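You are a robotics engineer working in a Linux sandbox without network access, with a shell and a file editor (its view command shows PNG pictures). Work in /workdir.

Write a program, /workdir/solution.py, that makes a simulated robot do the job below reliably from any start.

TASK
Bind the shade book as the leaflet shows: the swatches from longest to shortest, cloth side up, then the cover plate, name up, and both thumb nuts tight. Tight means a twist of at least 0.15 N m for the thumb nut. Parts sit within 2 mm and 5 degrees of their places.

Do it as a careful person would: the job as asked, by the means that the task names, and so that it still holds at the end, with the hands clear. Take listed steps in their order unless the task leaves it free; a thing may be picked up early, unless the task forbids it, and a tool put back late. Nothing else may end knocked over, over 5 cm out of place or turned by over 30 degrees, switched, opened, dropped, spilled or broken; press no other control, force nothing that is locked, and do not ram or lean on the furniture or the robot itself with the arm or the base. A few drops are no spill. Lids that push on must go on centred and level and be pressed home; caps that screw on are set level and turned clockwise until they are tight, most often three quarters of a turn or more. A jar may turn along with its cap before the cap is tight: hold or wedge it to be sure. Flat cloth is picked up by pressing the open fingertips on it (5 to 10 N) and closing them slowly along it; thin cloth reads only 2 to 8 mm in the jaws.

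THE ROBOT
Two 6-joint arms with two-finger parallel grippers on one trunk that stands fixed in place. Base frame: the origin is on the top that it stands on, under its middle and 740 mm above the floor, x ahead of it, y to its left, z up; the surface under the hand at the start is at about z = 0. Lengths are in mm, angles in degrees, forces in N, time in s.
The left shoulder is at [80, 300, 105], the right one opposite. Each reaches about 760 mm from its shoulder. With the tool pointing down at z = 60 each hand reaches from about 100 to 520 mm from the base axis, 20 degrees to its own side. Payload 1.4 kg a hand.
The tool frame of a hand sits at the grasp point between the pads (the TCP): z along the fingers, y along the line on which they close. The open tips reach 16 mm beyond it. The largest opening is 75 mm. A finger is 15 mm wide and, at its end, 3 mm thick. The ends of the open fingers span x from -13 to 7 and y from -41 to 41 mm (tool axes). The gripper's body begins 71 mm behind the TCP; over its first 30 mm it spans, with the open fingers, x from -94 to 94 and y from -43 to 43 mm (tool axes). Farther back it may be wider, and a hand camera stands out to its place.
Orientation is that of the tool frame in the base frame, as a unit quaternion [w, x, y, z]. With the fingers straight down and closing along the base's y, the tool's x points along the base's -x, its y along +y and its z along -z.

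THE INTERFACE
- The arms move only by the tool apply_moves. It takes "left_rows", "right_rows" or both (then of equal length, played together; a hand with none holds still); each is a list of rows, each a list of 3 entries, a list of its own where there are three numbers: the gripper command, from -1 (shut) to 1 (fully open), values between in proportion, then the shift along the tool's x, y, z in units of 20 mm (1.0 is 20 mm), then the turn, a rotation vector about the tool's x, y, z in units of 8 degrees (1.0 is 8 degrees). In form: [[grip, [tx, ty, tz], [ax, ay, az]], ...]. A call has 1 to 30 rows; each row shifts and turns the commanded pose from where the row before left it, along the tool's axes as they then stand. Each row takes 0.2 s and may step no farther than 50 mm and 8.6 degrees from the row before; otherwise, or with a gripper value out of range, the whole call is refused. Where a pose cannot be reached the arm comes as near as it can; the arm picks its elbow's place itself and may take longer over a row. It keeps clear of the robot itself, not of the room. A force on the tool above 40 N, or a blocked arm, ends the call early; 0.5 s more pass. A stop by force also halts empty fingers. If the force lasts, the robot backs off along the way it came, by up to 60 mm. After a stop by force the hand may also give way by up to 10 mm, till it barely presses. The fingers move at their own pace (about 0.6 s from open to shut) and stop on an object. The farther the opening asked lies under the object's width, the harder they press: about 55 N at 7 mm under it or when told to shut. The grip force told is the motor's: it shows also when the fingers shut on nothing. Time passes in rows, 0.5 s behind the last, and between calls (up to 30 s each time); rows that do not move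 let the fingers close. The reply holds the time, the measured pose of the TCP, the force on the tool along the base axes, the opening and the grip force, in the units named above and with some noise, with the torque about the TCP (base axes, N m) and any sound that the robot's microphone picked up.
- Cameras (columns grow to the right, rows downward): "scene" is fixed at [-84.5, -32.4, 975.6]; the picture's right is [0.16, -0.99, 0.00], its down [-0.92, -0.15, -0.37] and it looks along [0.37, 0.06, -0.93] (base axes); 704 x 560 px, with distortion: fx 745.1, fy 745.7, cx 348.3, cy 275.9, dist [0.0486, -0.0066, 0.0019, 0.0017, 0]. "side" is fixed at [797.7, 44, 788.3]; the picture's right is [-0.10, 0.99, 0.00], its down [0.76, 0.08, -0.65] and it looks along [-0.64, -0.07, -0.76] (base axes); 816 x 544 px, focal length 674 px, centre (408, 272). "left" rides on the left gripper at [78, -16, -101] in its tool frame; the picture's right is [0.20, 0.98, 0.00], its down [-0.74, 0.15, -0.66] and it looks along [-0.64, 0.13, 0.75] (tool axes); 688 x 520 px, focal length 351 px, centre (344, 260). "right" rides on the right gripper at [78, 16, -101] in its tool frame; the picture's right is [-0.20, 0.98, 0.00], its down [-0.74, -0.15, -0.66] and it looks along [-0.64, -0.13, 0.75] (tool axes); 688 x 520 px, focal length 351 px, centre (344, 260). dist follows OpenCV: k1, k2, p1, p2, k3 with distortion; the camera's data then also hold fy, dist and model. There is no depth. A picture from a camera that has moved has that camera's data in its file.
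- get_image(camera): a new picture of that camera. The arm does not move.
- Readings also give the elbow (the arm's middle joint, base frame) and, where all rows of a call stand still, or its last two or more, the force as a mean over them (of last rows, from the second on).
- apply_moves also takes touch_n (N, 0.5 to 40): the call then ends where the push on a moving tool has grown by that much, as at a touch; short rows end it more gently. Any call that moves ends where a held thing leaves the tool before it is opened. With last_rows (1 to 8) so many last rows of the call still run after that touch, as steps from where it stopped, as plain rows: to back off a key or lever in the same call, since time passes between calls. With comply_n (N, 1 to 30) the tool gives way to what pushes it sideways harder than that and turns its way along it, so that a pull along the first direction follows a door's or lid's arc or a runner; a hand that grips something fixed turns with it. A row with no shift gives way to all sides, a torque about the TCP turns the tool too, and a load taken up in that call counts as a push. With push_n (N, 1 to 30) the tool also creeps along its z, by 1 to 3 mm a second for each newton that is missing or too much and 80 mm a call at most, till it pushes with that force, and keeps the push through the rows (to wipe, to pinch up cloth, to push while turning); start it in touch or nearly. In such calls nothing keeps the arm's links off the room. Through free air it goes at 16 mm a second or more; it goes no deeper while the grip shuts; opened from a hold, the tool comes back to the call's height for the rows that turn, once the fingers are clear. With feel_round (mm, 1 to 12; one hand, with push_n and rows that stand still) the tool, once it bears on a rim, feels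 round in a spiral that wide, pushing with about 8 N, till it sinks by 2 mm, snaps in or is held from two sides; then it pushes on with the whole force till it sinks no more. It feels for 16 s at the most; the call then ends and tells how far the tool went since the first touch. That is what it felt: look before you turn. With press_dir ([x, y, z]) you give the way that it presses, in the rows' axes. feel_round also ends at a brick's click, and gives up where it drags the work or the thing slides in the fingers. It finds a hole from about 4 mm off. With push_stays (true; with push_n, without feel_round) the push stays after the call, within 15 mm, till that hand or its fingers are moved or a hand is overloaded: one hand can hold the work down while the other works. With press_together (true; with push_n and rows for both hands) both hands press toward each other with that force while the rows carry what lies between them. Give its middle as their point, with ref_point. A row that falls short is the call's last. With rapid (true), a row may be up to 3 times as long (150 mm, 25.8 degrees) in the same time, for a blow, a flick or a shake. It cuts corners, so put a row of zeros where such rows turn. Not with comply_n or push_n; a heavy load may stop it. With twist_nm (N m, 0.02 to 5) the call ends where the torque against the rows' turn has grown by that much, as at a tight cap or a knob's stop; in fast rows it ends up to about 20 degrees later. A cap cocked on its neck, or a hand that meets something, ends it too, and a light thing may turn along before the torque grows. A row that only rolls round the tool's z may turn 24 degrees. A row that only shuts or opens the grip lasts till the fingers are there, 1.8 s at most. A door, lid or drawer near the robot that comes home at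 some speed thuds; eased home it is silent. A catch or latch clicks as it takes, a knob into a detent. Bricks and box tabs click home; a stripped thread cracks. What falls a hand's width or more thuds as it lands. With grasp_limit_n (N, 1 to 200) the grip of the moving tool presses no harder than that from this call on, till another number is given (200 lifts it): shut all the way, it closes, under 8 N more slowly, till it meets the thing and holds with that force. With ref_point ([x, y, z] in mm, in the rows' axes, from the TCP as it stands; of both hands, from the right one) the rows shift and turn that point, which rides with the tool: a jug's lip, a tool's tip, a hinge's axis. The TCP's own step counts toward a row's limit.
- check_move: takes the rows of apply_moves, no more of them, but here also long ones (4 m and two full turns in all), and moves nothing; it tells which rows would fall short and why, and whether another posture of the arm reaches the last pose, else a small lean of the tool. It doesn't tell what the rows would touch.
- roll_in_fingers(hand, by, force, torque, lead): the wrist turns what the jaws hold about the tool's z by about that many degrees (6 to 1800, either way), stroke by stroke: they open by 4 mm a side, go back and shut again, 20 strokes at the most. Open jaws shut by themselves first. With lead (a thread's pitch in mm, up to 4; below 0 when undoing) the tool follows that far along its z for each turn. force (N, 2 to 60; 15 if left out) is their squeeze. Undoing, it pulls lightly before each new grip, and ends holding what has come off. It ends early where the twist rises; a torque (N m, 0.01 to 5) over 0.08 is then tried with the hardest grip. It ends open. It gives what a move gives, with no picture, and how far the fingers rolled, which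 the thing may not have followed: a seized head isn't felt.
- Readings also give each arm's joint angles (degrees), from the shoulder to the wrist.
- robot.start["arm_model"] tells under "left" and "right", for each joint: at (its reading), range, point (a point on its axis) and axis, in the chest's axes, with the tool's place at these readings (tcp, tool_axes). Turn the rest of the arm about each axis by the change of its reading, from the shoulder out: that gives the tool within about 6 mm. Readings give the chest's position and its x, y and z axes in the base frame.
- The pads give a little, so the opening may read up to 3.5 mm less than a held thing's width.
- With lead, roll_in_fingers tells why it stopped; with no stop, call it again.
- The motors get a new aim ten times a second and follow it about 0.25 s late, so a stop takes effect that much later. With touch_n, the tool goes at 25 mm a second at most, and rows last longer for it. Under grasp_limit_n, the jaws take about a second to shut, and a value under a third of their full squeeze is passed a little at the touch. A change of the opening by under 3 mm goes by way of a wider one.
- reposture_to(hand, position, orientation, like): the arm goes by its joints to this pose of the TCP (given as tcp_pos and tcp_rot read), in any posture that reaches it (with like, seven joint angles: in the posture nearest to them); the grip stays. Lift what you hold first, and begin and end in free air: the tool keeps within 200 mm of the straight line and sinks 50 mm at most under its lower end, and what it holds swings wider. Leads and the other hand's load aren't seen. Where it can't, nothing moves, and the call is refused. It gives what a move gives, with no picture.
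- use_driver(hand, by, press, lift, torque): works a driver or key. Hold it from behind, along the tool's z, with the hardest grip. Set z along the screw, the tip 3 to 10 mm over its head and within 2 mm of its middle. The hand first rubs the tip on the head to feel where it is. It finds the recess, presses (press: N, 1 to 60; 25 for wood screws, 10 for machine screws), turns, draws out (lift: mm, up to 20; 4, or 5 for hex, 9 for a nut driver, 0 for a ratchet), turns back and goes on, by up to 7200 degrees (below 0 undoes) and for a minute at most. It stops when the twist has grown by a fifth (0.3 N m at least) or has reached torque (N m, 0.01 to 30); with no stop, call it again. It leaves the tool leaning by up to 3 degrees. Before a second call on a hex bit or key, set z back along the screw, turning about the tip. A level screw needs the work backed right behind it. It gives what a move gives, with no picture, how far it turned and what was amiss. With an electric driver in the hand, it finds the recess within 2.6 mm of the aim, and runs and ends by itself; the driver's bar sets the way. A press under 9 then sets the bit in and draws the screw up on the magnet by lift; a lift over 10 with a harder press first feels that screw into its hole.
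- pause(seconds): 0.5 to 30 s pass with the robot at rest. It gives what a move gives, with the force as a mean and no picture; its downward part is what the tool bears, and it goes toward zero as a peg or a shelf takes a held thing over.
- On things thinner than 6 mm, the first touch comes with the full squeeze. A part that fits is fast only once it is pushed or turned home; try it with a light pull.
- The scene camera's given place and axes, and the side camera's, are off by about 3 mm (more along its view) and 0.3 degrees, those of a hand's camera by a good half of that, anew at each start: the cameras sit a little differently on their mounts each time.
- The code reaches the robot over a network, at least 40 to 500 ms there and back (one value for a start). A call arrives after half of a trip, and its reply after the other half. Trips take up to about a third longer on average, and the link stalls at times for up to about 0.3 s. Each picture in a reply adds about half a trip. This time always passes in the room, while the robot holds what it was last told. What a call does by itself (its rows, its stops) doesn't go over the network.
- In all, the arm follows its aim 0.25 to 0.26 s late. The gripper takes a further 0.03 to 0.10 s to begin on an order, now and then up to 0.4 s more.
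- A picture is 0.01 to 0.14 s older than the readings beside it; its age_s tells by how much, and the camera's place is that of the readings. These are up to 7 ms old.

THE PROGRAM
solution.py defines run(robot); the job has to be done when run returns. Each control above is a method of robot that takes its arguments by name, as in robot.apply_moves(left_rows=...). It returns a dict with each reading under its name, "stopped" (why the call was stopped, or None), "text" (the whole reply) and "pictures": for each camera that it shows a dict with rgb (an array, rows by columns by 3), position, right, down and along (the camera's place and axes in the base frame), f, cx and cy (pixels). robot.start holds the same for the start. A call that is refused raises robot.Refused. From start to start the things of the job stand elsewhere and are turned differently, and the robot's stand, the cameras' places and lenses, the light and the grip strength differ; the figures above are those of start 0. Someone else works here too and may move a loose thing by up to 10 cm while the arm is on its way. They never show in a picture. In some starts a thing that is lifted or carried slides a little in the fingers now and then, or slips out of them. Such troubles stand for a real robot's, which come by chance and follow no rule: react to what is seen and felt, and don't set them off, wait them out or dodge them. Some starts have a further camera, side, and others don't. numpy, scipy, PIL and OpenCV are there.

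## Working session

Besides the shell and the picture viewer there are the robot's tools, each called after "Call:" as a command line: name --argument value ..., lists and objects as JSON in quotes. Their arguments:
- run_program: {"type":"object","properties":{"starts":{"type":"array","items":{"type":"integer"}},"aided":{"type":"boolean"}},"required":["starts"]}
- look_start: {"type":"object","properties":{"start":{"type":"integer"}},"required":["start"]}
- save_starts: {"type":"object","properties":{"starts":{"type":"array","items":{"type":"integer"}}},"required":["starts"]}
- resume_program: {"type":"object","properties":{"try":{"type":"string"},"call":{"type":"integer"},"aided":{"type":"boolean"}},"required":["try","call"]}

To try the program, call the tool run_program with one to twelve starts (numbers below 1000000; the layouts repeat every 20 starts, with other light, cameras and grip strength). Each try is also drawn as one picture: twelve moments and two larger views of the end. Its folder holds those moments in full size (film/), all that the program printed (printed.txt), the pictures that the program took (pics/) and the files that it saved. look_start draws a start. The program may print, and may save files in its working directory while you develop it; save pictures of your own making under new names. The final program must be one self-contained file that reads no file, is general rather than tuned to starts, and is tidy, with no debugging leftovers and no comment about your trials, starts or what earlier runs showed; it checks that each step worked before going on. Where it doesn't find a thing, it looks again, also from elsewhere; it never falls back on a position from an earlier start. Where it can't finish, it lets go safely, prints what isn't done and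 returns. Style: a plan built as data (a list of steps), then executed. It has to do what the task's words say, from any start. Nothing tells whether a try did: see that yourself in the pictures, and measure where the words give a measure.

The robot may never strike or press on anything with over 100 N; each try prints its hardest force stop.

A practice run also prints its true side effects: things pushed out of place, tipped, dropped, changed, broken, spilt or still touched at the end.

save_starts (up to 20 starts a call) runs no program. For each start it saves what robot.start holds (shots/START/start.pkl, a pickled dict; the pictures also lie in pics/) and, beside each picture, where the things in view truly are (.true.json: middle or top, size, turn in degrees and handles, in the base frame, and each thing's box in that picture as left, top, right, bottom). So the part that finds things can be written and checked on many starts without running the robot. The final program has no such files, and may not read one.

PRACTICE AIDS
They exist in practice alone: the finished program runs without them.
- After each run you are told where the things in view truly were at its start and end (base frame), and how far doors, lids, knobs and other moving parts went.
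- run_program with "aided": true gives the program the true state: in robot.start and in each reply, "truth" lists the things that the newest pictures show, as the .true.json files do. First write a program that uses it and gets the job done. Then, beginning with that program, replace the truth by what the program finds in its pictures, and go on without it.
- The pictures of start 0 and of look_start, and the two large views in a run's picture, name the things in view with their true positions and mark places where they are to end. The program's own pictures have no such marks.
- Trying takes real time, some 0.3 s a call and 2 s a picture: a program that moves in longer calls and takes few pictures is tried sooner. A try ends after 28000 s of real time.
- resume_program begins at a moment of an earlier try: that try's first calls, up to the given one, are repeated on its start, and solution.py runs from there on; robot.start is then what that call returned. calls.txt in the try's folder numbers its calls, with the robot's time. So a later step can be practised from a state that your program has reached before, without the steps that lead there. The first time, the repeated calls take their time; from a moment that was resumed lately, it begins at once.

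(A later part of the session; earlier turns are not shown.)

```bash
cd /workdir; cat src/p4_job.py src/p5_plates.py
```

```text
# ---------------------------------------------------------------- the scene

TABLE = (40.0, 640.0, -560.0, 560.0)
TRAVEL_HEIGHT = 98.0
NUT_PINCH = np.array([-1.5, 0.0, 10.5])  # where a nut's head sits between the pads
POSTS = {'far': HOLE_X, 'near': -HOLE_X}
ARM_BEARINGS = (30, 50, 5)  # where the arms are parked for one look of the scene camera after another
SEARCH_POINTS = [(x, side * y) for side in (-1, 1) for x, y in (
    (120, 400), (260, 480), (450, 420), (290, 290), (130, 190), (150, 30), (320, 110), (470, 160))]


@functools.cache
def hand_outline(opening):
    """Points on the hand, in the tool's frame, and the room that each should keep."""
    points = []
    for z in (14.7, 11, 7, 2, -4, -10, -20, -30, -40, -52):
        thickness, far = np.interp(-z, (-14.7, 8, 52), (2.7, 7, 36)), -6.3 - 0.82 * (14.7 - z)
        points += [(x, side * (opening / 2 + y), z) for x in np.linspace(far, 5.5, 5) for y in (0, thickness) for side in (-1, 1)]
    points += [(x, y, z) for x, z in ((-94, -71), (-45, -71), (10, -71), (94, -88)) for y in (-43, 0, 43)]
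    points = np.array(points)
    return points, np.interp(-points[:, 2], (-14.7, -11, 0, 60), (0, 1.2, 3, 9))


def lean_for(hold):
    """The lean at which the hand holds its load upright."""
    return float(np.degrees(np.arctan2(-hold[0, 2], -hold[2, 2])))


class Scene:
    """What is known of the things on the table, and the looks that keep it up to date."""

    def __init__(self, robot):
        self.robot = robot
        self.arms = [Arm(robot, side, robot.start) for side in ('right', 'left')]
        self.board, self.back, self.posts = Board(), Back(), Posts()
        self.plates = {name: Plate(name) for name in LENGTH}
        self.fixtures = Body('table and trunk', [], [], [[-300, -900, -50, 900, 900, 0], [-45, -45, 0, 45, 45, 900]])
        self.leaflet = Body('leaflet', [], [], [[0, -245, 0, 20, 245, 320]])
        self.known, self.stack, self.mounted = [], [], {}
        self.scene_fix = np.eye(4)

    def forget(self, thing):
        self.known = [body for body in self.known if body is not thing]
        self.mounted = {post: nut for post, nut in self.mounted.items() if nut is not thing}
        thing.landmark = False

    def others(self, thing):
        return [body for body in (*self.known, self.fixtures, self.leaflet) if body is not thing]

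    def hand_room(self, tool, opening, but, shifts=np.zeros((1, 3))):
        """How far the hand, shifted by each of the shifts, is from everything but one thing, beyond its margins."""
        (points, margins), others = hand_outline(opening), self.others(but)
        points = carry(tool, points)
        free, reach = room(points, others) - margins, np.linalg.norm(shifts, axis=1).max()
        near = free <= free.min() + 2 * reach
        return (room((points[near] + shifts[:, None]).reshape(-1, 3), others).reshape(len(shifts), -1) - margins[near]).min(1).squeeze()

    def clear_for(self, arm):
        for other in self.arms:
            if other is not arm and not other.parked:
                other.park()

    def picture(self, camera):
        return View(self.robot.get_image(camera=camera)['pictures'][camera])

    def overview(self, bearing=ARM_BEARINGS[0]):
        """The scene camera's picture, with the arms out of the way."""
        for arm in self.arms:
            if not arm.parked or bearing != ARM_BEARINGS[0]:
                arm.park(bearing)
        view = self.picture('scene')
        view.T = self.scene_fix @ view.T
        return view

    def close_views(self, point, distance):
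        """Looks at a point with a hand's camera, from one side after another; yields the pictures."""
        for arm in sorted(self.arms, key=lambda a: abs(np.linalg.norm(point[:2] - a.chain.foot) - 300)):
            for turn in (0, -55, 55):
                for lean in (15, 0, 30, -15, -30, 42):
                    tool = backed(pose(hand_axes(bearing_of(point[:2] - arm.chain.foot) + turn, lean), point), distance)
                    if arm.suits(tool, OPEN, SELF_ROOM) and self.hand_room(tool, OPEN, None) > 10:
                        self.clear_for(arm)
                        arm.opening = OPEN
                        arm.travel(tool, TRAVEL_HEIGHT)
                        yield self.look(arm)
                        break

    def searching(self):
        """Yields picture after picture to find something in: the scene camera's first, then the hands' from all round."""
        for bearing in ARM_BEARINGS:
            yield self.overview(bearing)
        for x, y in SEARCH_POINTS:
            yield from itertools.islice(self.close_views(np.array([x, y, 0.0]), 170), 1)

    def lay_out(self, T):
        self.board.T = T
        self.back.T = self.posts.T = self.board.cradle()
        self.leaflet.T = T @ pose(rot([0, np.radians(28), 0]), (172, 0, -BOARD_TOP))
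        for plate in self.plates.values():
            plate.T = self.board.risers(plate)

    def survey(self):
        """Finds the board, and which plates lie on their risers."""
        view, plates = self.overview(), list(self.plates.values())
        best, found = 0.45, None
        for T in candidates(view, self.back, TABLE, BOARD_TOP + BACK_THICKNESS, range(-88, 90, 4)):
            self.lay_out(T @ pose(t=(-CRADLE, 0, -BACK_THICKNESS)))
            things = (self.board, *plates)
            for reaches in ((10, 7, 4), (4, 3, 2)):
                share = Fit(view, things, things, {things: spread((6, 6, 4, 0.3, 0.3, 2))}, reaches).share()
            if share > best:
                best, found = share, self.board.T
        if found is None:
            raise Trouble('the board is not in sight')
        self.lay_out(level(*found[:2, 3], BOARD_TOP, yaw_of(found)))
        self.scene_fix = self.board.T @ inv(found) @ self.scene_fix
        view.T = self.board.T @ inv(found) @ view.T
        self.known = [self.board, self.back, self.posts, *plates]
        note('survey', best, self.board.T[:3, 3], yaw_of(self.board.T))
        self.review(view)

    def review(self, view, but=None):
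        """Checks in the scene camera's picture that the waiting plates still lie where they did."""
        for plate in self.plates.values():
            if plate in self.known and plate not in self.stack and plate is not but:
                before = plate.T
                fit = Fit(view, self.known, [plate], {plate: spread((3, 3, 0.1, 0.1, 0.1, 2))}, (6, 4, 2))
                if fit.sought.get(plate, 0) < 40 or (fit.share() > 0.55 and np.abs(fit.step * [1, 1, 0, 0, 0, 80]).max() < 1.3):
                    plate.T = before
                    continue
                note('review', plate.name, fit.share(), fit.step)
                plate.landmark = False
                if fit.share() < 0.55:
                    self.forget(plate)
                    self.spot(view, plate)

    def fit_plate(self, view, plate, guesses, doubt, reaches):
        """Fits a plate that may lie anyhow, from each of the guesses; gives the best fit."""
        best = None
        for plate.T in guesses:
            Fit(view, self.known, [plate], {plate: doubt}, reaches)
            fit = Fit(view, self.known, [plate], {plate: doubt}, (4, 3, 2))
            if plate.T[2, 2] > 0 and (best is None or fit.total() > best[0].total()):
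                best = fit, plate.T
        fit, plate.T = best or (fit, plate.T)
        return fit

    def spot(self, view, plate):
        """Searches the scene camera's whole picture for a plate, and lets it come to rest on what lies below."""
        guesses = [plate.tipped(T, roll, 0) for T in candidates(view, plate, TABLE, 28, range(0, 360, 6), count=4)
                   for roll in (0, -25, 25, -50, 50)]
        if not guesses or self.fit_plate(view, plate, guesses, spread((5, 5, 6, 10, 10, 5)), (7, 5, 3)).total() < 0.4 * len(plate.edges):
            return False
        ray, under = unit(plate.T[:3, 3] - view.eye), plate.underside()
        below = [body for body in self.others(plate) if body is not self.posts]
        shift = next((s for s in range(-40, 40) if room(under + s * ray, below).min() < 0), 0)
        plate.T, plate.landmark = pose(t=shift * ray) @ plate.T, False
        self.known.append(plate)
        note('spot', plate.name, plate.T[:3, 3], np.degrees(rotvec(plate.T[:3, :3])), shift)
        return True

    def calibrate(self, arm, view):
        """Finds where the hand's camera sits from where it shows the fingertips."""
        tips, best = Fingertips(arm.gap), 0.55
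        for offset in [(0, 0, 0), (0, 2.5, 0), (0, -2.5, 0), (2, 0, 2), (-2, 0, -2)]:
            tips.T = arm.reading @ pose(t=offset)
            share = Fit(view, [], [tips], {tips: spread((3, 3, 3, 0.01, 0.01, 0.01))}, (12, 8, 5, 3, 2)).share()
            if share > best:
                best, arm.camera, arm.calibrated = share, inv(tips.T) @ view.T, share > 0.75

    def look(self, arm):
        """Takes a picture with the hand's camera and finds from it where the hand and its load truly are."""
        view = self.picture(arm.side)
        arm.reading = view.T @ inv(arm.nominal_camera)
        if not arm.calibrated and arm.gap > 60:
            self.calibrate(arm, view)
        doubt = arm.drift.arrive(arm.joints)
        view.T, view.pivot = arm.tool() @ arm.camera, arm.tool()[:3, 3]
        view.cover_gripper(arm.tool(), arm.gap)
        if arm.load:
            self.see_load(arm, view)
        guess, scenery = view.T, [body for body in self.known if body.landmark]
        fit = Fit(view, self.known, scenery, {view: doubt}, (8, 5, 3, 2))
        if not arm.located or (fit.share() < 0.45 and sum(fit.sought.values()) > 150):
            view.T = guess
            aim_by_colour(view, scenery)
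            Fit(view, self.known, scenery, {view: spread((6, 6, 6, 3, 3, 3))}, (12, 8, 5))
            step, view.T = motion(guess, view.T, view.pivot), guess
            wider = Fit(view, self.known, scenery, {view: doubt}, (5, 3, 2), step)
            if wider.total() > max(90, fit.total()):
                fit = wider
        view.sure = fit.share() > 0.45 and fit.total() > (20 if arm.located else 90)
        view.fit = fit
        if view.sure:
            arm.drift.learn(fit.step, np.linalg.inv(fit.information))
            arm.located = True
        view.T = arm.tool() @ arm.camera
        if arm.load:
            arm.load.T = arm.held()
        return view

    def see_load(self, arm, view):
        """Finds how the load lies in the fingers."""
        load, tool = arm.load, arm.tool()
        close = (0.4, 0.3, 0.4, 0.5, 1, 0.5) if isinstance(load, Nut) else (3, 1, 3, 3, 4, 2)
        trials = [(close, 0, 0)] + [((3, 1, 3, 3, 6, 2), dx, turn) for dx in (0, -7, 7) for turn in (0, -10, 10, -22, 22)]
        best, found = 0.0, None
        for sigmas, dx, turn in trials:
            load.T = moved(tool @ arm.hold, np.r_[tool[:3, 0] * dx, tool[:3, 1] * np.radians(turn)], carry(tool, NUT_PINCH))
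            share = Fit(view, [], [load], {load: spread(sigmas, tool[:3, :3])}, (12, 8, 5, 3, 2)).share()
            if share > best:
                best, found = share, load.T
            if best > 0.75:
                break
        view.held = best
        if best < 0.45:
            raise Trouble(f'the {load.name} is not seen in the fingers')
        load.T, arm.hold = found, inv(tool) @ found

    def refit_book(self, view):
        """The back has some play in its cradle: finds where it lies now."""
        book = (self.back, self.posts, *self.stack, *self.mounted.values())
        Fit(view, self.known, [body for body in self.known if body.landmark],
            {view: spread((0.5, 0.5, 0.5, 0.1, 0.1, 0.1)), book: spread((0.7, 0.7, 0.01, 0.01, 0.01, 0.25))}, (4, 3, 2))
        note('book', (inv(self.board.cradle()) @ self.back.T)[:3, 3], yaw_of(self.back.T) - yaw_of(self.board.T))

    def align(self, arm, goal, span):
        """Hovers with the load over the goal, so that lowering it takes it there."""
        for _ in range(6):
            view = self.look(arm)
            error, height = arm.miss(goal, span), arm.held()[2, 3] - goal[2, 3]
            off = np.hypot(*error[:2]) + abs(error[2])
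            note('hover', error, height, np.degrees(rotvec(arm.held()[:3, :3])))
            if not view.sure:
                raise Trouble('the board is not seen from over the posts')
            if off > 5 or tilt_of(arm.lowered(height) @ arm.held()) > 3 or height < 4:
                arm.settle(inv(arm.lowered(15)) @ goal @ inv(arm.hold))
            elif arm.trim(goal, span) and off < 1.2:
                return

    def thread(self, arm, meet, span, sunk):
        """Slips the load over the posts, whose tips it reaches at the pose `meet`, by more than `sunk`."""
        arm.travel(raised(meet, 16) @ inv(arm.hold), TRAVEL_HEIGHT + 4)
        for _ in range(3):
            self.align(arm, meet, span)
            arm.lower(arm.held()[2, 3] - meet[2, 3] + 11)
            for width in (0.8, 1.6, 2.6, None):
                note('in', (inv(meet) @ arm.held())[:3, 3], np.degrees(rotvec(arm.held()[:3, :3])))
                if arm.held()[2, 3] < meet[2, 3] - sunk:
                    return
                if width:
                    arm.scrub(width)
            arm.settle(raised(meet, 16) @ inv(arm.hold))
        raise Trouble(f'the {arm.load.name} does not go on')


# ---------------------------------------------------------------- the plates

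def plate_hold(plate, x, aside, lean, under):
    """The tool's pose on a plate, with the fingertips reaching so far under its underside."""
    tip = 14.7 * np.cos(np.radians(lean)) + 5.8 * abs(np.sin(np.radians(lean)))
    return pose(hand_axes(0, lean), (x, aside, tip - plate.thickness - under))


class PlateWork:
    """Takes a plate from wherever it lies and slips it on the posts."""

    def __init__(self, scene):
        self.scene, self.misses = scene, {}

    def seat(self, plate):
        """Where the plate belongs."""
        return raised(self.scene.back.T, sum(p.thickness for p in self.scene.stack) + plate.thickness)

    def find(self, plate):
        scene = self.scene
        for i, view in enumerate(scene.searching()):
            if scene.spot(view, plate):
                if i < len(ARM_BEARINGS):
                    scene.review(view, but=plate)
                if self.inspect(plate, view.eye):
                    return
                scene.forget(plate)
        raise Trouble(f'the {plate.name} plate is not in sight')

    def inspect(self, plate, eye):
        """Looks closely at a plate that a camera at `eye` has spotted, to tell its height and tilt."""
        point = carry(plate.T, [plate.middle / 2 - 15, 0, 0])
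        guesses = [pose(t=unit(point - eye) * shift) @ plate.tipped(plate.T, roll, 0)
                   for shift in (0, -9, 9, -20) for roll in (0, -18, 18, -36, 36)]
        for view in itertools.islice(self.scene.close_views(point, 80), 3):
            fit = self.scene.fit_plate(view, plate, guesses, spread((5, 5, 5, 8, 8, 4)), (14, 10, 6))
            note('inspect', fit.share(), fit.total(), plate.T[:3, 3], np.degrees(rotvec(plate.T[:3, :3])))
            if fit.share() > 0.5:
                return True
            plate.T = guesses[0]
        return False

    def grasp(self, plate):
        """The best way to take the plate: the arm, the tool's pose on it, the opening, and whether it can go straight on."""
        scene, spots = self.scene, {-8.0, 14.0, *np.arange(-32.0, plate.tail + 10, -22)}
        tried = self.misses.get(plate, [])
        options = [(abs(lean - 14) + 0.2 * abs(x + 8) + 0.5 * (OPEN - opening) + abs(aside)
                    + 25 * sum(abs(x - t[0]) < 15 for t in tried) + 15 * sum(abs(lean - t[1]) < 8 for t in tried)
                    - 0.02 * arm.sign * (plate.T[1, 3] - scene.back.T[1, 3]), arm, x, lean, opening, aside)
                   for arm in scene.arms for x in spots for lean in (-20, -10, 0, 7, *range(14, 37, 3))
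                   for opening, aside in ((OPEN, 0), (66, 0), (66, -2.5), (66, 2.5))]

        @functools.cache
        def depth(x, lean):
            return next((under for under in (3.5, 2, 1, 0, -1, -2) if
                         scene.hand_room(plate.T @ plate_hold(plate, x, 0, lean, under), plate.width + 1, plate) > 0), None)

        @functools.cache
        def reached(arm, x, lean, at_posts):
            hold = plate_hold(plate, x, 0, lean, 3.5)
            poses = (self.seat(plate), raised(scene.back.T, 60)) if at_posts else (plate.T, raised(plate.T, 45))
            return all(q is not None and q[2] > np.radians(48) and arm.self_room(q, OPEN) > 8 for q in (arm.solve(T @ hold) for T in poses))

        best = (np.inf,)
        for cost, arm, x, lean, opening, aside in sorted(options, key=lambda o: o[0]):
            if cost > best[0]:
                break
            under = depth(x, lean)
            if under is None or not reached(arm, x, lean, False):
                continue
            cramped = max(0.0, 0.5 * (under > 3) - scene.hand_room(plate.T @ plate_hold(plate, x, aside, lean, under), opening + 2, plate))
            direct = x > -40 and under > 1.5 and reached(arm, x, lean, True)
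            cost += 12 * cramped + max(0, 2 - under) * (10 + 0.5 * abs(lean)) + 60 * (not direct)
            if cramped < 6 and cost < best[0]:
                best = (cost, arm, x, lean, plate_hold(plate, x, aside, lean, min(3.5, under + 2)), opening, direct, under, cramped)
        if len(best) == 1:
            return None
        note('grasp', best[0], best[1].side, best[2:4], best[4][1, 3], best[5:])
        return best[1:7]

    def pick(self, plate):
        scene = self.scene
        grasp = self.grasp(plate)
        if grasp is None:
            scene.forget(plate)
            raise Trouble(f'no hand can get at the {plate.name} plate')
        arm, x, lean, hold, opening, direct = grasp
        scene.clear_for(arm)
        arm.opening = opening
        arm.travel(plate.T @ raised(hold, 26 if arm.located else 55), TRAVEL_HEIGHT)
        for _ in range(3):
            view = scene.look(arm)
            doubt = spread((3, 3, 1.5, 1, 1, 2) if plate.landmark else (3, 3, 3, 3, 2, 2))
            if Fit(view, scene.known, [plate], {plate: doubt}, (8, 5, 3, 2)).share() < 0.5:
                scene.forget(plate)
                raise Trouble(f'the {plate.name} plate is not where it was')
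            off = (inv(plate.T) @ arm.tool() - hold)[:3, 3]
            if np.hypot(*off[:2]) < 5 and off[2] < 36:
                break
            arm.settle(plate.T @ raised(hold, 26))
        plate.landmark = False
        arm.descend(plate.T @ hold)
        if not direct:
            arm.set_opening(plate.width + 5)
            arm.sink_to((plate.T @ hold)[2, 3])
        arm.hold = inv(arm.tool()) @ plate.T
        note('closing', inv(arm.hold)[:3, 3] - hold[:3, 3])
        arm.set_opening(0)
        if not arm.spans(plate):
            self.misses.setdefault(plate, []).append((x, lean))
            scene.forget(plate)
            raise Trouble(f'the fingers missed the {plate.name} plate')
        arm.load, arm.hold[1, 3] = plate, arm.hold[1, 3] - (arm.hold @ [x, 0, 0, 1])[1]
        if not direct:
            self.misses.setdefault(plate, []).append((x, lean))
        return arm, direct

    def put_back(self, arm):
        """Lays the held plate on its own risers, from where it can be taken afresh."""
        scene, plate = self.scene, arm.load
        home = scene.board.risers(plate)
        arm.glide(raised(arm.tool(), max(0.0, TRAVEL_HEIGHT - arm.tool()[2, 3])), 12)
        scene.look(arm)
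        height = arm.tool()[2, 3] + max(0.0, 68 - plate.underside()[:, 2].min())
        arm.travel(raised(home, 24) @ inv(arm.hold), height)
        scene.look(arm)
        arm.descend(home @ inv(arm.hold))
        note('put back', (inv(home) @ arm.held())[:3, 3], np.degrees(rotvec(arm.held()[:3, :3])))
        plate.T = level(*arm.held()[:2, 3], home[2, 3], yaw_of(arm.held()))
        self.misses.pop(plate, None)
        arm.let_go(30)

    def in_place(self, plate):
        off = (inv(self.seat(plate)) @ plate.T)[:3, 3]
        return np.hypot(*off[:2]) < 3 and off[2] < 2.5 and abs(yaw_of(inv(self.seat(plate)) @ plate.T)) < 3

    def slip_on(self, arm):
        scene, plate = self.scene, arm.load
        scene.thread(arm, raised(scene.back.T, POST_HEIGHT + plate.thickness - 1), HOLE_X, 4)
        low = raised(self.seat(plate), 3) @ inv(arm.hold)
        arm.glide(low, 5)
        arm.sink_to(low[2, 3] + 2)
        note('down', (inv(self.seat(plate)) @ arm.held())[:3, 3], np.degrees(rotvec(arm.held()[:3, :3])))
        arm.let_go(TRAVEL_HEIGHT - arm.tool()[2, 3])
        plate.T = self.seat(plate)
        view = scene.look(arm)
        share = Fit(view, scene.known, [plate], {plate: spread((3, 3, 3, 2, 2, 2))}, (8, 5, 3, 2)).share()
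        note('placed', share, (inv(self.seat(plate)) @ plate.T)[:3, 3], np.degrees(rotvec(plate.T[:3, :3])))
        if share < 0.5 or not self.in_place(plate):
            scene.forget(plate)
            raise Trouble(f'the {plate.name} plate does not lie in its place')
        return view

    def bind(self, name):
        scene, plate, view = self.scene, self.scene.plates[name], None
        if plate not in scene.known:
            self.find(plate)
        for _ in range(4):
            if self.in_place(plate):
                plate.T, plate.landmark = self.seat(plate), True
                scene.stack.append(plate)
                return scene.refit_book(view) if view else None
            arm, direct = self.pick(plate)
            view = self.slip_on(arm) if direct else self.put_back(arm)
        raise Trouble(f'no hand reaches both the {plate.name} plate and the posts')
```

```bash
cd /workdir; cat src/p6_nuts.py src/p7_plan.py src/dbg.py dev/r1.py
```

```text
# ---------------------------------------------------------------- the nuts

TIGHT = 0.25  # N m beyond the arm's friction, which leaves a margin over the 0.15 that are asked for
TWIST_PER_DEGREE = 0.0024  # how fast the twist grows once a nut bears on the cover
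STROKE = 120.0
NUT_OPENING = 42.0
LEANS = (-44.0, 48.0)  # how far the hand can lean either way with its fingertips on the board
PINCHES = np.array([(x, 0, z) for x in np.arange(-9.5, 7, 2) for z in np.arange(8.5, 17, 2)])


def pinching(point, heading, lean):
    R = hand_axes(heading, lean)
    return pose(R, point - R @ NUT_PINCH)


def bite(pinches, axis):
    """How far within the pads' outline a nut's rim lies, at each of these places between them."""
    x, _, z = (pinches + np.array([-4.5, -2, 0, 2, 4.5])[:, None, None] * axis).T
    return np.sort(np.min([14.7 - z, 5.5 - x, 0.77 * (x + 6.3 + 0.82 * (14.7 - z))], 0))[:, -2]


class NutWork:
    """Takes a nut from wherever it lies, stands it upright if need be, and screws it on a post."""

    def __init__(self, scene):
        self.scene = scene

    def tip(self, post):
        return carry(self.scene.back.T, [POSTS[post], 0, POST_HEIGHT])

    def loose(self):
        return [body for body in self.scene.known if isinstance(body, Nut) and body not in self.scene.mounted.values()]

    def rays(self, view):
        """The rays to those brass patches that may be loose nuts, with the places that they point at and their sizes."""
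        scene, found = self.scene, []
        yellow = scene.plates['yellow']
        strip = carry(yellow.T, list(itertools.product((yellow.tail - 3, yellow.tail + 25), (-31, 31), (-3, 1))))
        for ray, area in brass_blobs(view, strip):
            points = on_ray(view.eye, ray, np.arange(66.0, 8, -1)[:, None])
            point = points[(room(points - UP * NUT_BOTTOM, [scene.fixtures, scene.board, scene.back, *scene.stack]) < 0.5).argmax()]
            size = area * (np.linalg.norm(point - view.eye) / view.f[0]) ** 2
            if (90 < size < 1400 and TABLE[0] < point[0] < TABLE[1] and TABLE[2] < point[1] < TABLE[3]
                    and not hidden(point[None], view.eye, [scene.leaflet])[0]
                    and all(np.linalg.norm(np.cross(self.tip(post) - view.eye, ray)) > (17 if post in scene.mounted else 8 * (size < 250))
                            for post in POSTS)):
                found.append((ray, point, size))
        return found

    def made_out(self, view, nut):
        """Fits the nut in a close picture; tells whether it is there."""
        before = nut.T
        for ray, _, _ in sorted(self.rays(view), key=lambda r: np.linalg.norm(r[1] - before[:3, 3]))[:2]:
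            share = fit_nut(view, nut, ray, [body for body in self.scene.others(nut) if not isinstance(body, Nut)])
            note('nut', share, nut.T[:3, 3], tilt_of(nut.T), bearing_of(nut.T[:3, 2]))
            if share > 0.55:
                for twin in self.loose():
                    if twin is not nut and np.linalg.norm((twin.T - nut.T)[:3, 3]) < 14:
                        self.scene.forget(twin)
                return True
        nut.T = before
        return False

    def find(self):
        """Gives a loose nut that has been made out from close by."""
        scene = self.scene
        for view in scene.searching():
            for nut in self.loose():
                scene.forget(nut)
            for _, point, size in sorted(self.rays(view), key=lambda f: abs(f[2] - 480))[:3]:
                note('nut spot', point, size)
                scene.known.append(Nut())
                scene.known[-1].T = level(*point)
            for nut in self.loose():
                if any(self.made_out(close, nut) for close in itertools.islice(scene.close_views(nut.T[:3, 3], 70), 2)):
                    return nut
                scene.forget(nut)
        raise Trouble('no loose nut is in sight')

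    def see(self, arm, nut):
        if not self.made_out(self.scene.look(arm), nut) and not any(
                self.made_out(close, nut) for close in itertools.islice(self.scene.close_views(nut.T[:3, 3], 70), 1)):
            self.scene.forget(nut)
            raise Trouble('the nut is not where it was')

    def sweeps(self, post):
        """For each arm and lean that can turn a nut on this post: the headings at which a stroke starts and ends."""
        point, found = self.tip(post) + UP * 14, {}
        for arm in self.scene.arms:
            bearing = bearing_of(point[:2] - arm.chain.foot)
            for lean in (15, 20, 25, 30):
                ends = []
                for sign in (1, -1):
                    q, end = None, 0
                    for turn in range(0, int(STROKE / 2) + 11, 10):
                        q = arm.solve(pinching(point, bearing + sign * turn, lean), q)
                        if q is None or q[2] < np.radians(45):
                            break
                        end = min(turn, STROKE / 2)
                    ends.append(bearing + sign * end)
                if ends[0] - ends[1] >= 0.8 * STROKE:
                    found[arm, lean] = ends
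        if not found:
            raise Trouble(f'no hand reaches the {post} post')
        note('sweeps', post, [(a.side, l, round(e[0] - e[1])) for (a, l), e in found.items()])
        return found

    def attitudes(self, nut, sweeps):
        """The hands' attitudes that put the pads on the nut's rim, best first: those that leave the fewest regrips."""
        point, axis, tilt, options = nut.T[:3, 3], nut.T[:3, 2], tilt_of(nut.T), []
        for arm in self.scene.arms:
            bearing, distance = bearing_of(point[:2] - arm.chain.foot), np.linalg.norm(point[:2] - arm.chain.foot)
            for heading in bearing_of(axis) * (tilt % 175 > 5) + np.arange(0, 360, 15) if distance < 600 else ():
                turn = abs((heading - bearing + 180) % 360 - 180)
                for bank, lean in itertools.product((0, -12, 12, -24, 24), (-40, -32, -22, -10, 5, 15, 20, 25, 30, 38, 45)):
                    R = rot(UP * np.radians(heading)) @ rot([np.radians(bank), 0, 0]) @ hand_axes(0, lean)
                    skew, upright = abs(90 - angle(R[:, 1], axis)), lean_for(inv(pose(R)) @ nut.T)
                    left = abs(upright - np.clip(upright, *LEANS))
                    regrips = 0 if tilt < 12 and (arm, lean) in sweeps else 1 + (left > 26) + (left > 101)
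                    if skew < 26 and turn < 140:
                        options.append((100 * regrips + 1.5 * (left - 45 * (regrips - 1)) * (0 < regrips < 3) + 1.5 * skew + 0.5 * abs(bank) + 0.1 * turn
                                        + 0.3 * abs(lean - 10) + 0.3 * max(0.0, distance - 430), arm, R))
        return sorted(options, key=lambda o: o[0])

    def grasp(self, nut, sweeps):
        """The best way to take the nut: the arm, the tool's pose and the opening."""
        scene, ranked, misses = self.scene, [], nut.misses
        for cost, arm, R in self.attitudes(nut, sweeps):
            if len(ranked) > 4 and cost > ranked[4][0]:
                break
            tool = pose(R, nut.T[:3, 3] - R @ NUT_PINCH)
            q = arm.chain.solve(tool)
            if q is None:
                continue
            depth = bite(PINCHES, R.T @ nut.T[:3, 2])
            shifts, depth = (NUT_PINCH - PINCHES[depth > 1.5]) @ R.T, depth[depth > 1.5]
            cost = cost + 6 * np.maximum(0, 5.5 - depth) + np.linalg.norm(shifts, axis=1) + 40 * sum(
                np.linalg.norm(rotvec(R @ missed.T)) < 0.4 for missed in misses)
            for opening in (NUT_OPENING, 35.0):
                own = arm.self_room(q, opening, shifts)
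                if own.max() > 3:
                    free = scene.hand_room(tool, opening + 2, nut, shifts)
                    total = np.where((own > 3) & (free > 0), cost + 2 * (NUT_OPENING - opening)
                                     + 8 * np.maximum(0, 2 - free) + 10 * np.maximum(0, SELF_ROOM - own), np.inf)
                    best = pose(t=shifts[total.argmin()]) @ tool
                    if total.min() < np.inf and all(arm.suits(T, opening, 2) for T in (best, backed(best, 32))):
                        ranked = sorted([*ranked, (total.min(), arm, best, opening)], key=lambda r: r[0])
        for cost, arm, tool, opening in ranked[:20]:
            arm.opening = opening
            if arm.reaches(arm.way_to(backed(tool, 32), TRAVEL_HEIGHT) + [arm.joints_for(tool)]):
                note('grasp', cost, arm.side, tool[:3, 3], 'lean', lean_for(inv(tool)), 'heading', heading_of(tool), 'bank', 90 - angle(tool[:3, 1], UP),
                     'pinch', carry(inv(tool), nut.T[:3, 3]), opening, 'own', arm.self_room(arm.joints_for(tool)), 'free', scene.hand_room(tool, opening + 2, nut))
                return arm, tool, opening
        raise Trouble('no hand can get at the nut')

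    def pick(self, nut, sweeps):
        scene = self.scene
        for _ in range(5):
            arm, tool, opening = self.grasp(nut, sweeps)
            planned, hover = nut.T, backed(tool, 32)
            step = motion(arm.tool(), hover, hover[:3, 3])
            scene.clear_for(arm)
            arm.opening = opening
            arm.travel(hover, TRAVEL_HEIGHT * (np.linalg.norm(step * [1, 1, 0, 90, 90, 90]) > 30))
            hover = arm.tool()
            self.see(arm, nut)
            if (angle(planned[:3, 2], nut.T[:3, 2]) < 12 and np.linalg.norm((nut.T - planned)[:3, 3]) < 5
                    and np.linalg.norm((arm.tool() - hover)[:3, 3]) < 15):
                break
        else:
            raise Trouble('the nut cannot be made out for sure')
        tool[:3, 3] += (nut.T - planned)[:3, 3]
        arm.descend(tool)
        hold = inv(arm.tool()) @ nut.T
        note('closing', hold[:3, 3] - carry(inv(tool), nut.T[:3, 3]))
        arm.set_opening(0)
        if not arm.spans(nut):
            nut.misses.append(tool[:3, :3])
            arm.opening = opening
            arm.glide(backed(arm.tool(), 32), 12)
            self.see(arm, nut)
            return None
        arm.load, arm.hold = nut, pose(hand_axes(0, lean_for(hold)).T, hold[:3, 3] * [1, 0, 1])
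        arm.glide(raised(arm.tool(), 14), 7)
        scene.look(arm)
        return arm

    def berth(self, arm):
        """The tool's pose that sets the held nut down on the board as upright as can be, where it can be taken again."""
        scene, nut, upright = self.scene, arm.load, lean_for(arm.hold)
        spots = carry(scene.board.T, [(x, y, 0) for x in range(-120, 121, 20) for y in range(-280, 281, 20)])
        ring = np.array([(r * np.cos(a), r * np.sin(a), 6) for a in np.arange(16) * np.pi / 8 for r in (17, 34)])
        spots = sorted((p for p in spots if room(p + ring, scene.others(nut)).min() > 4),
                       key=lambda p: max(np.linalg.norm(p[:2] - a.chain.foot) for a in scene.arms)
                       + abs(np.linalg.norm(p[:2] - arm.chain.foot) - 280) + 0.3 * abs(p[0] - scene.board.T[0, 3]))
        for lean, spot, turn in itertools.product(np.clip(upright, *LEANS) * np.array([1, 0.92, 0.8, 0.5]), spots, (0, -45, 45, -85, 85)):
            heading = bearing_of(spot[:2] - arm.chain.foot) + turn
            tool = pose(hand_axes(heading, lean))
            tool[:3, 3] = spot + UP * Nut.rest(tilt_of(tool @ arm.hold)) - (tool @ arm.hold)[:3, 3]
            poses = [tool] + [pinching(spot + UP * NUT_RADIUS, heading, -35 * np.sign(lean))] * int(abs(upright - lean) > 45)
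            if (all(scene.hand_room(raised(T, 3), NUT_OPENING + 2, nut) > 0 for T in poses)
                    and all(arm.suits(raised(T, dz), NUT_OPENING, SELF_ROOM) for T in poses for dz in (0, 25))):
                return tool
        raise Trouble('there is no free spot for the nut')

    def put_back(self, arm):
        scene, nut, tool = self.scene, arm.load, self.berth(arm)
        arm.travel(raised(tool, 22), TRAVEL_HEIGHT)
        scene.look(arm)
        tool[2, 3] += BOARD_TOP + Nut.rest(tilt_of(tool @ arm.hold)) - (tool @ arm.hold)[2, 3]
        arm.descend(raised(tool, -1))
        note('set down', arm.held()[:3, 3], tilt_of(arm.held()))
        nut.T, nut.misses = arm.held(), []
        arm.let_go(32)
        self.see(arm, nut)

    def fetch(self, nut, sweeps):
        """Gives the arm that ends holding the nut upright, in a way that suits the post."""
        for _ in range(8):
            arm = self.pick(nut, sweeps)
            if arm:
                if (any(arm is a and abs(lean - lean_for(arm.hold)) < 6 for a, lean in sweeps)
                        and bite(arm.hold[None, :3, 3], arm.hold[:3, 2])[0] > 3):
                    return arm
                self.put_back(arm)
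        raise Trouble('the nut does not come to stand upright')

    def start(self, arm, post):
        """Sets the held nut on the post and gives it its first turn."""
        tip = self.tip(post)
        heading = bearing_of(tip[:2] - arm.chain.foot)
        arm.hold = pose(hand_axes(0, lean_for(arm.hold)).T, arm.hold[:3, 3])
        self.scene.thread(arm, level(*tip + UP * (NUT_BOTTOM - 1), heading), 0, 1.5)
        self.scene.mounted[post], arm.load = arm.load, None
        arm.swivel(tip + UP * 1, arm.hold[:3, 3], lean_for(arm.hold), heading_of(arm.tool()), heading - 45)
        note('started', arm.held()[:3, 3] - tip)
        arm.let_go(28)

    def height(self, arm, post):
        """Looks how far the nut on the post stands over the cover; None where the picture does not tell."""
        scene, nut, view = self.scene, self.scene.mounted[post], self.scene.look(arm)
        scene.refit_book(view)
        seat, trials = carry(scene.stack[-1].T, [POSTS[post], 0, NUT_BOTTOM]), []
        for dz in (0, 4.5, 10):
            nut.T = level(*seat + UP * dz)
            share = Fit(view, scene.known, [nut], {nut: spread((0.6, 0.6, 3, 1, 1, 1))}, (8, 5, 3, 2)).share()
            trials.append((share, nut.T))
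        share, T = max(trials, key=lambda t: t[0])
        note('on post', share, T[:3, 3] - seat, tilt_of(T))
        nut.T = level(*seat + UP * 2)
        return T[2, 3] - seat[2] if share > 0.45 else None

    def tighten(self, post, sweeps):
        """Turns the nut down, stroke by stroke, until the wrist feels it tight."""
        scene, nut = self.scene, self.scene.mounted[post]
        (arm, lean), (start, end) = max(sweeps.items(), key=lambda s: s[1][0] - s[1][1] - s[0][1]
                                        - 0.05 * np.linalg.norm(self.tip(post)[:2] - s[0][0].chain.foot) + 10 * (not s[0][0].parked))
        scene.clear_for(arm)
        arm.opening = NUT_OPENING
        arm.travel(raised(pinching(self.tip(post), start, lean), 30), TRAVEL_HEIGHT)
        self.height(arm, post)
        point, bias, twist = self.tip(post) + UP * 2, np.zeros(3), nut.twist
        arm.descend(pinching(point, start, lean))
        for _ in range(32):
            arm.set_opening(0)
            if not arm.spans(nut):
                scene.forget(nut)
                raise Trouble(f'the fingers find no nut on the {post} post')
            turn = np.clip((TIGHT + 0.06 - twist) / TWIST_PER_DEGREE, 20, start - end)
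            try:
                arm.swivel(point + bias * [0.5, 0.5, 1], NUT_PINCH, lean, start, start - turn, twist_nm=TIGHT + 0.1)
                twist = arm.torque[2] - np.median(nut.torques)
                nut.torques.append(arm.torque[2])
            except Stopped:
                if not arm.spans(nut):
                    raise
                twist = TIGHT
            nut.turned, nut.twist = nut.turned + start - heading_of(arm.tool()), twist
            note('stroke', nut.turned, twist, arm.torque, arm.gap, carry(arm.tool(), NUT_PINCH) - point, bias, np.degrees(arm.command - arm.joints))
            if twist >= TIGHT:
                arm.let_go(30)
                height = self.height(arm, post)
                if nut.turned < 1700 and (height is None or height > 2):
                    raise Trouble(f'the {post} nut is stuck above the cover')
                return
            arm.set_opening(NUT_OPENING)
            arm.swivel(point + bias, NUT_PINCH, lean, heading_of(arm.tool()), start)
            bias -= 0.5 * np.clip(carry(arm.tool(), NUT_PINCH) - point, -4, 4)
        raise Trouble(f'the {post} nut does not get tight')

    def fasten(self, post):
        scene, sweeps = self.scene, self.sweeps(post)
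        while post not in scene.mounted:
            nut = self.find()
            under = [p for p in POSTS if p not in scene.mounted and np.linalg.norm((nut.T[:3, 3] - self.tip(p))[:2]) < 9]
            if under and tilt_of(nut.T) < 15:
                scene.mounted[under[0]] = nut
            else:
                self.start(self.fetch(nut, sweeps), post)
        self.tighten(post, sweeps)


# ---------------------------------------------------------------- the plan

PLAN = [('survey',), *(('bind', name) for name in LENGTH), *(('fasten', post) for post in POSTS)]
ATTEMPTS = 8


class Job:
    def __init__(self, robot):
        self.scene = Scene(robot)
        self.plates, self.nuts = PlateWork(self.scene), NutWork(self.scene)
        self.actions = {'survey': self.scene.survey, 'bind': self.plates.bind, 'fasten': self.nuts.fasten}
        self.mishaps = (Trouble, robot.Refused, np.linalg.LinAlgError)

    def attempt(self, action, *what):
        """Tells whether the step got done; after each mishap it starts afresh."""
        for _ in range(ATTEMPTS):
            try:
                self.actions[action](*what)
                return True
            except self.mishaps as mishap:
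                print(action, *what, '-', mishap)
                note('TROUBLE', action, what, mishap)
                self.stand_clear()
        return False

    def stand_clear(self):
        """Puts down what the hands hold and takes them out of the way."""
        for arm in self.scene.arms:
            for step in (self.put_back, self.put_back, self.let_go, Arm.park):
                try:
                    if not arm.parked:
                        step(arm)
                except self.mishaps as mishap:
                    print('clearing the', arm.side, 'hand -', mishap)
                    note('TROUBLE clearing', mishap)

    def put_back(self, arm):
        if arm.load and arm.spans(arm.load):
            (self.nuts if isinstance(arm.load, Nut) else self.plates).put_back(arm)

    def let_go(self, arm):
        load, arm.load = arm.load, None
        if load:
            self.scene.forget(load)
            if arm.spans(load):
                here = arm.tool() @ arm.hold
                arm.glide(raised(arm.tool(), floor_under(here[:3, 3], self.scene.known) + 12 - here[2, 3]), 6)
        if arm.opening < arm.gap - 5:
            arm.let_go(20)


def run(robot):
    job = Job(robot)
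    for i, step in enumerate(PLAN):
        if not job.attempt(*step):
            print('Not done:', '; '.join(' '.join(step) for step in PLAN[i:]))
            break
        checkpoint(job, step)
    else:
        print('The book is bound and both nuts are tight.')
    job.stand_clear()


# ---- dev only
import pickle as _pk, traceback as _tb, time as _time
np.set_printoptions(precision=2, suppress=True, linewidth=200)
_LOG=[]; _OUT=open('out.txt','w'); _N=[0]; _LAST={}; _MOVES=[]
def note(*a):
    print(f'[{_N[0]}|p{len(_LOG)-1}|{_LAST.get("r",{}).get("t",0):.0f}s]',*[round(float(x),2) if isinstance(x,float) else x for x in a],file=_OUT,flush=True)
class _Spy:
    def __init__(s,r): s.r=r; s.Refused=r.Refused; s.start=r.start
    def __getattr__(s,n):
        f=getattr(s.r,n)
        def g(**k):
            o=f(**k); _N[0]+=1
            if n=='get_image':
                p=dict(o['pictures'][k['camera']],rgb=None); _LOG.append(dict(tag=str(_N[0]),cam=k['camera'],pic=p,truth=o.get('truth'),r=_LAST.get('r')))
            elif 'left_tcp_pos' in o:
                _LAST['r']={a:b for a,b in o.items() if a not in('pictures','text','truth')}
                _MOVES.append((_N[0],n,k,_LAST['r']))
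                if o.get('stopped'): note('STOP',n,o['stopped'])
                extra=[l for l in o['text'].split('\n') if not l.startswith(('left','right','chest','t:','stopped','truth'))]
                if extra: note('TEXT',extra)
            elif 'short' in o.get('text',''): note('CHECK',o['text'][-150:])
            return o
        return g
_look=Scene.look
def _look2(self,arm,*a,**k):
    _cur=len(_LOG)
    try: v=_look(self,arm,*a,**k)
    finally:
        if len(_LOG)>_cur: _LOG[-1].update(T=arm.tool()@arm.camera,bodies=[(b.name,b.T.copy()) for b in self.known],tool=arm.tool(),load=arm.load.name if arm.load else None,hold=arm.hold.copy(),camera=arm.camera,gap=arm.gap)
    f=v.fit; sd=np.sqrt(np.diag(np.linalg.inv(f.information)))[:3]
    note('  look',arm.side[0],'' if v.sure else 'UNSURE',arm.tool()[:3,3].round(1),'d',f.step[:3].round(1),np.degrees(f.step[3:]).round(1),'sd',sd.round(2),' '.join(f'{b.name[:3]}{f.matched[b]:.0f}/{n}' for b,n in f.sought.items() if n>8),
         *(['held',v.held,inv(arm.hold)[:3,3].round(1) if not isinstance(arm.load,Nut) else arm.hold[:3,3].round(1),round(lean_for(arm.hold),1),'gap',arm.gap] if arm.load else []))
    return v
Scene.look=_look2
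def _bodies(sc): return [sc.board,sc.back,sc.posts,sc.leaflet,*sc.plates.values()]
def checkpoint(job,label=''):
    sc=job.scene
    nuts=list({id(b):b for b in [*sc.known,*[a.load for a in sc.arms]] if isinstance(b,Nut)}.values())
    B=_bodies(sc)+nuts; ix=lambda b:None if b is None else [id(x) for x in B].index(id(b))
    st=dict(_START[0]); st['pictures']={c:dict(p,rgb=np.zeros((2,2,3))) for c,p in st['pictures'].items()}
    _pk.dump(dict(start=st,T=[{k:v for k,v in vars(b).items() if k in('T','landmark','turned','twist','torques')} for b in B],known=[ix(b) for b in sc.known],stack=[ix(b) for b in sc.stack],mounted={k:ix(b) for k,b in sc.mounted.items()},fix=sc.scene_fix,n=_N[0],
        arms=[({k:v for k,v in vars(a).items() if k not in('robot','chain','drift','load')},{k:v for k,v in vars(a.drift).items() if k!='chain'},ix(a.load)) for a in sc.arms]),open(f'state_{_N[0]}.pkl','wb'))
    note('CHECKPOINT',_N[0],label)
def restore(robot,path):
    S=_pk.load(open(path,'rb')); robot.start=_START[0]=S['start']; job=Job(robot); sc=job.scene; B=_bodies(sc); B+=[Nut() for _ in S['T'][len(B):]]; _N[0]=S['n']
    for b,T in zip(B,S['T']): vars(b).update(T)
    sc.known,sc.stack=([B[i] for i in S[k]] for k in('known','stack')); sc.mounted={k:B[i] for k,i in S['mounted'].items()}; sc.scene_fix=S['fix']
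    for a,(v,d,l) in zip(sc.arms,S['arms']): vars(a).update(v); vars(a.drift).update(d); a.load=None if l is None else B[l]
    return job
_sc=Job.stand_clear
def _sc2(self): _sc(self); checkpoint(self,'clear')
Job.stand_clear=_sc2
_ov=Scene.overview
def _ov2(self,*a):
    v=_ov(self,*a); _LOG[-1].update(T=v.T.copy(),bodies=[(b.name,b.T.copy()) for b in self.known]); return v
Scene.overview=_ov2
_run=run; _START=[None]
def run(robot):
    t=_time.time(); _START[0]=robot.start
    try: _run(_Spy(robot))
    except Exception: _tb.print_exc(file=_OUT); print('CRASH',_tb.format_exc()[-200:])
    note('real',_time.time()-t,'cpu',_time.process_time())
    _pk.dump((_MOVES,_LOG),open('log.pkl','wb'))

RESUME={}
def run(robot):
    import glob,pickle
    path=open('/workdir/dev/resume.txt').read().split()[0]
    job=restore(robot,path); sc=job.scene
    for a in sc.arms: a.read(robot.r.start)
    for i,step in enumerate(PLAN[1:]):
        if step[0]=='bind' and sc.plates[step[1]] in sc.stack: continue
        if step[0]=='fasten' and step[1] in sc.mounted and sc.mounted[step[1]].twist>=TIGHT: continue
        if not job.attempt(*step): print('Not done',step); break
        checkpoint(job,step)
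    job.stand_clear()
```

Call:
resume_program --try "013_start44" --call 200 --aided true

```text
start 44: the program ran to its end; ended at 1487 s after 391 calls; force stops 0; side effects: none; picture: runs/016_start44/film.png
truly, at the start (base frame, mm): blue swatch middle [337.0, -210.0, 22.0], turned -90.0 degrees; red swatch middle [348.0, 260.0, 22.0], turned -90.0 degrees; green swatch middle [359.0, 80.0, 22.0], turned -90.0 degrees; black swatch middle [405.0, 170.0, 22.0], turned -90.0 degrees; yellow swatch middle [416.0, -120.0, 22.0], turned -90.0 degrees; pink swatch middle [256.0, -120.0, 22.0], turned -90.0 degrees; teal swatch middle [247.0, 170.0, 22.0], turned -90.0 degrees; cover plate middle [424.0, -300.0, 22.0], turned -90.0 degrees; thumb nut middle [182.0, -365.0, 7.0], turned -58.0 degrees; thumb nut middle [279.0, -370.0, 7.0], turned -141.0 degrees; shade book back middle [335.0, -20.0, 34.0], turned -90.0 degrees; shade book board middle [340.0, -20.0, 10.0], turned -90.0 degrees; shade book leaflet middle [623.0, -19.0, 133.0], turned -90.0 degrees
truly, at the end (base frame, mm): blue swatch middle [335.0, -20.0, 25.0], turned -91.0 degrees; red swatch middle [346.0, -21.0, 27.0], turned -90.0 degrees; green swatch middle [357.0, -21.0, 30.0], turned -91.0 degrees; black swatch middle [368.0, -20.0, 33.0], turned -91.0 degrees; yellow swatch middle [379.0, -20.0, 36.0], turned -91.0 degrees; pink swatch middle [390.0, -21.0, 39.0], turned -91.0 degrees; teal swatch middle [401.0, -21.0, 42.0], turned -90.0 degrees; cover plate middle [412.0, -21.0, 46.0], turned -89.0 degrees; thumb nut middle [102.0, -375.0, 7.0], turned -57.0 degrees; thumb nut middle [439.0, -21.0, 57.0], turned 111.0 degrees; shade book back middle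 [334.0, -20.0, 34.0], turned -90.0 degrees; shade book board middle [340.0, -20.0, 10.0], turned -90.0 degrees
fasten far - the far nut is stuck above the cover
fasten far - the far nut is stuck above the cover
fasten far - the far nut is stuck above the cover
fasten far - the far nut is stuck above the cover
fasten far - the far nut is stuck above the cover
fasten far - the far nut is stuck above the cover
fasten far - the far nut is stuck above the cover
fasten near - no hand can get at the nut
fasten near - no hand can get at the nut
fasten near - no hand can get at the nut
fasten near - no hand can get at the nut
fasten near - no hand can get at the nut
fasten near - no hand can get at the nut
fasten near - no hand can get at the nut
fasten near - no loose nut is in sight
Not done ('fasten', 'near')
```

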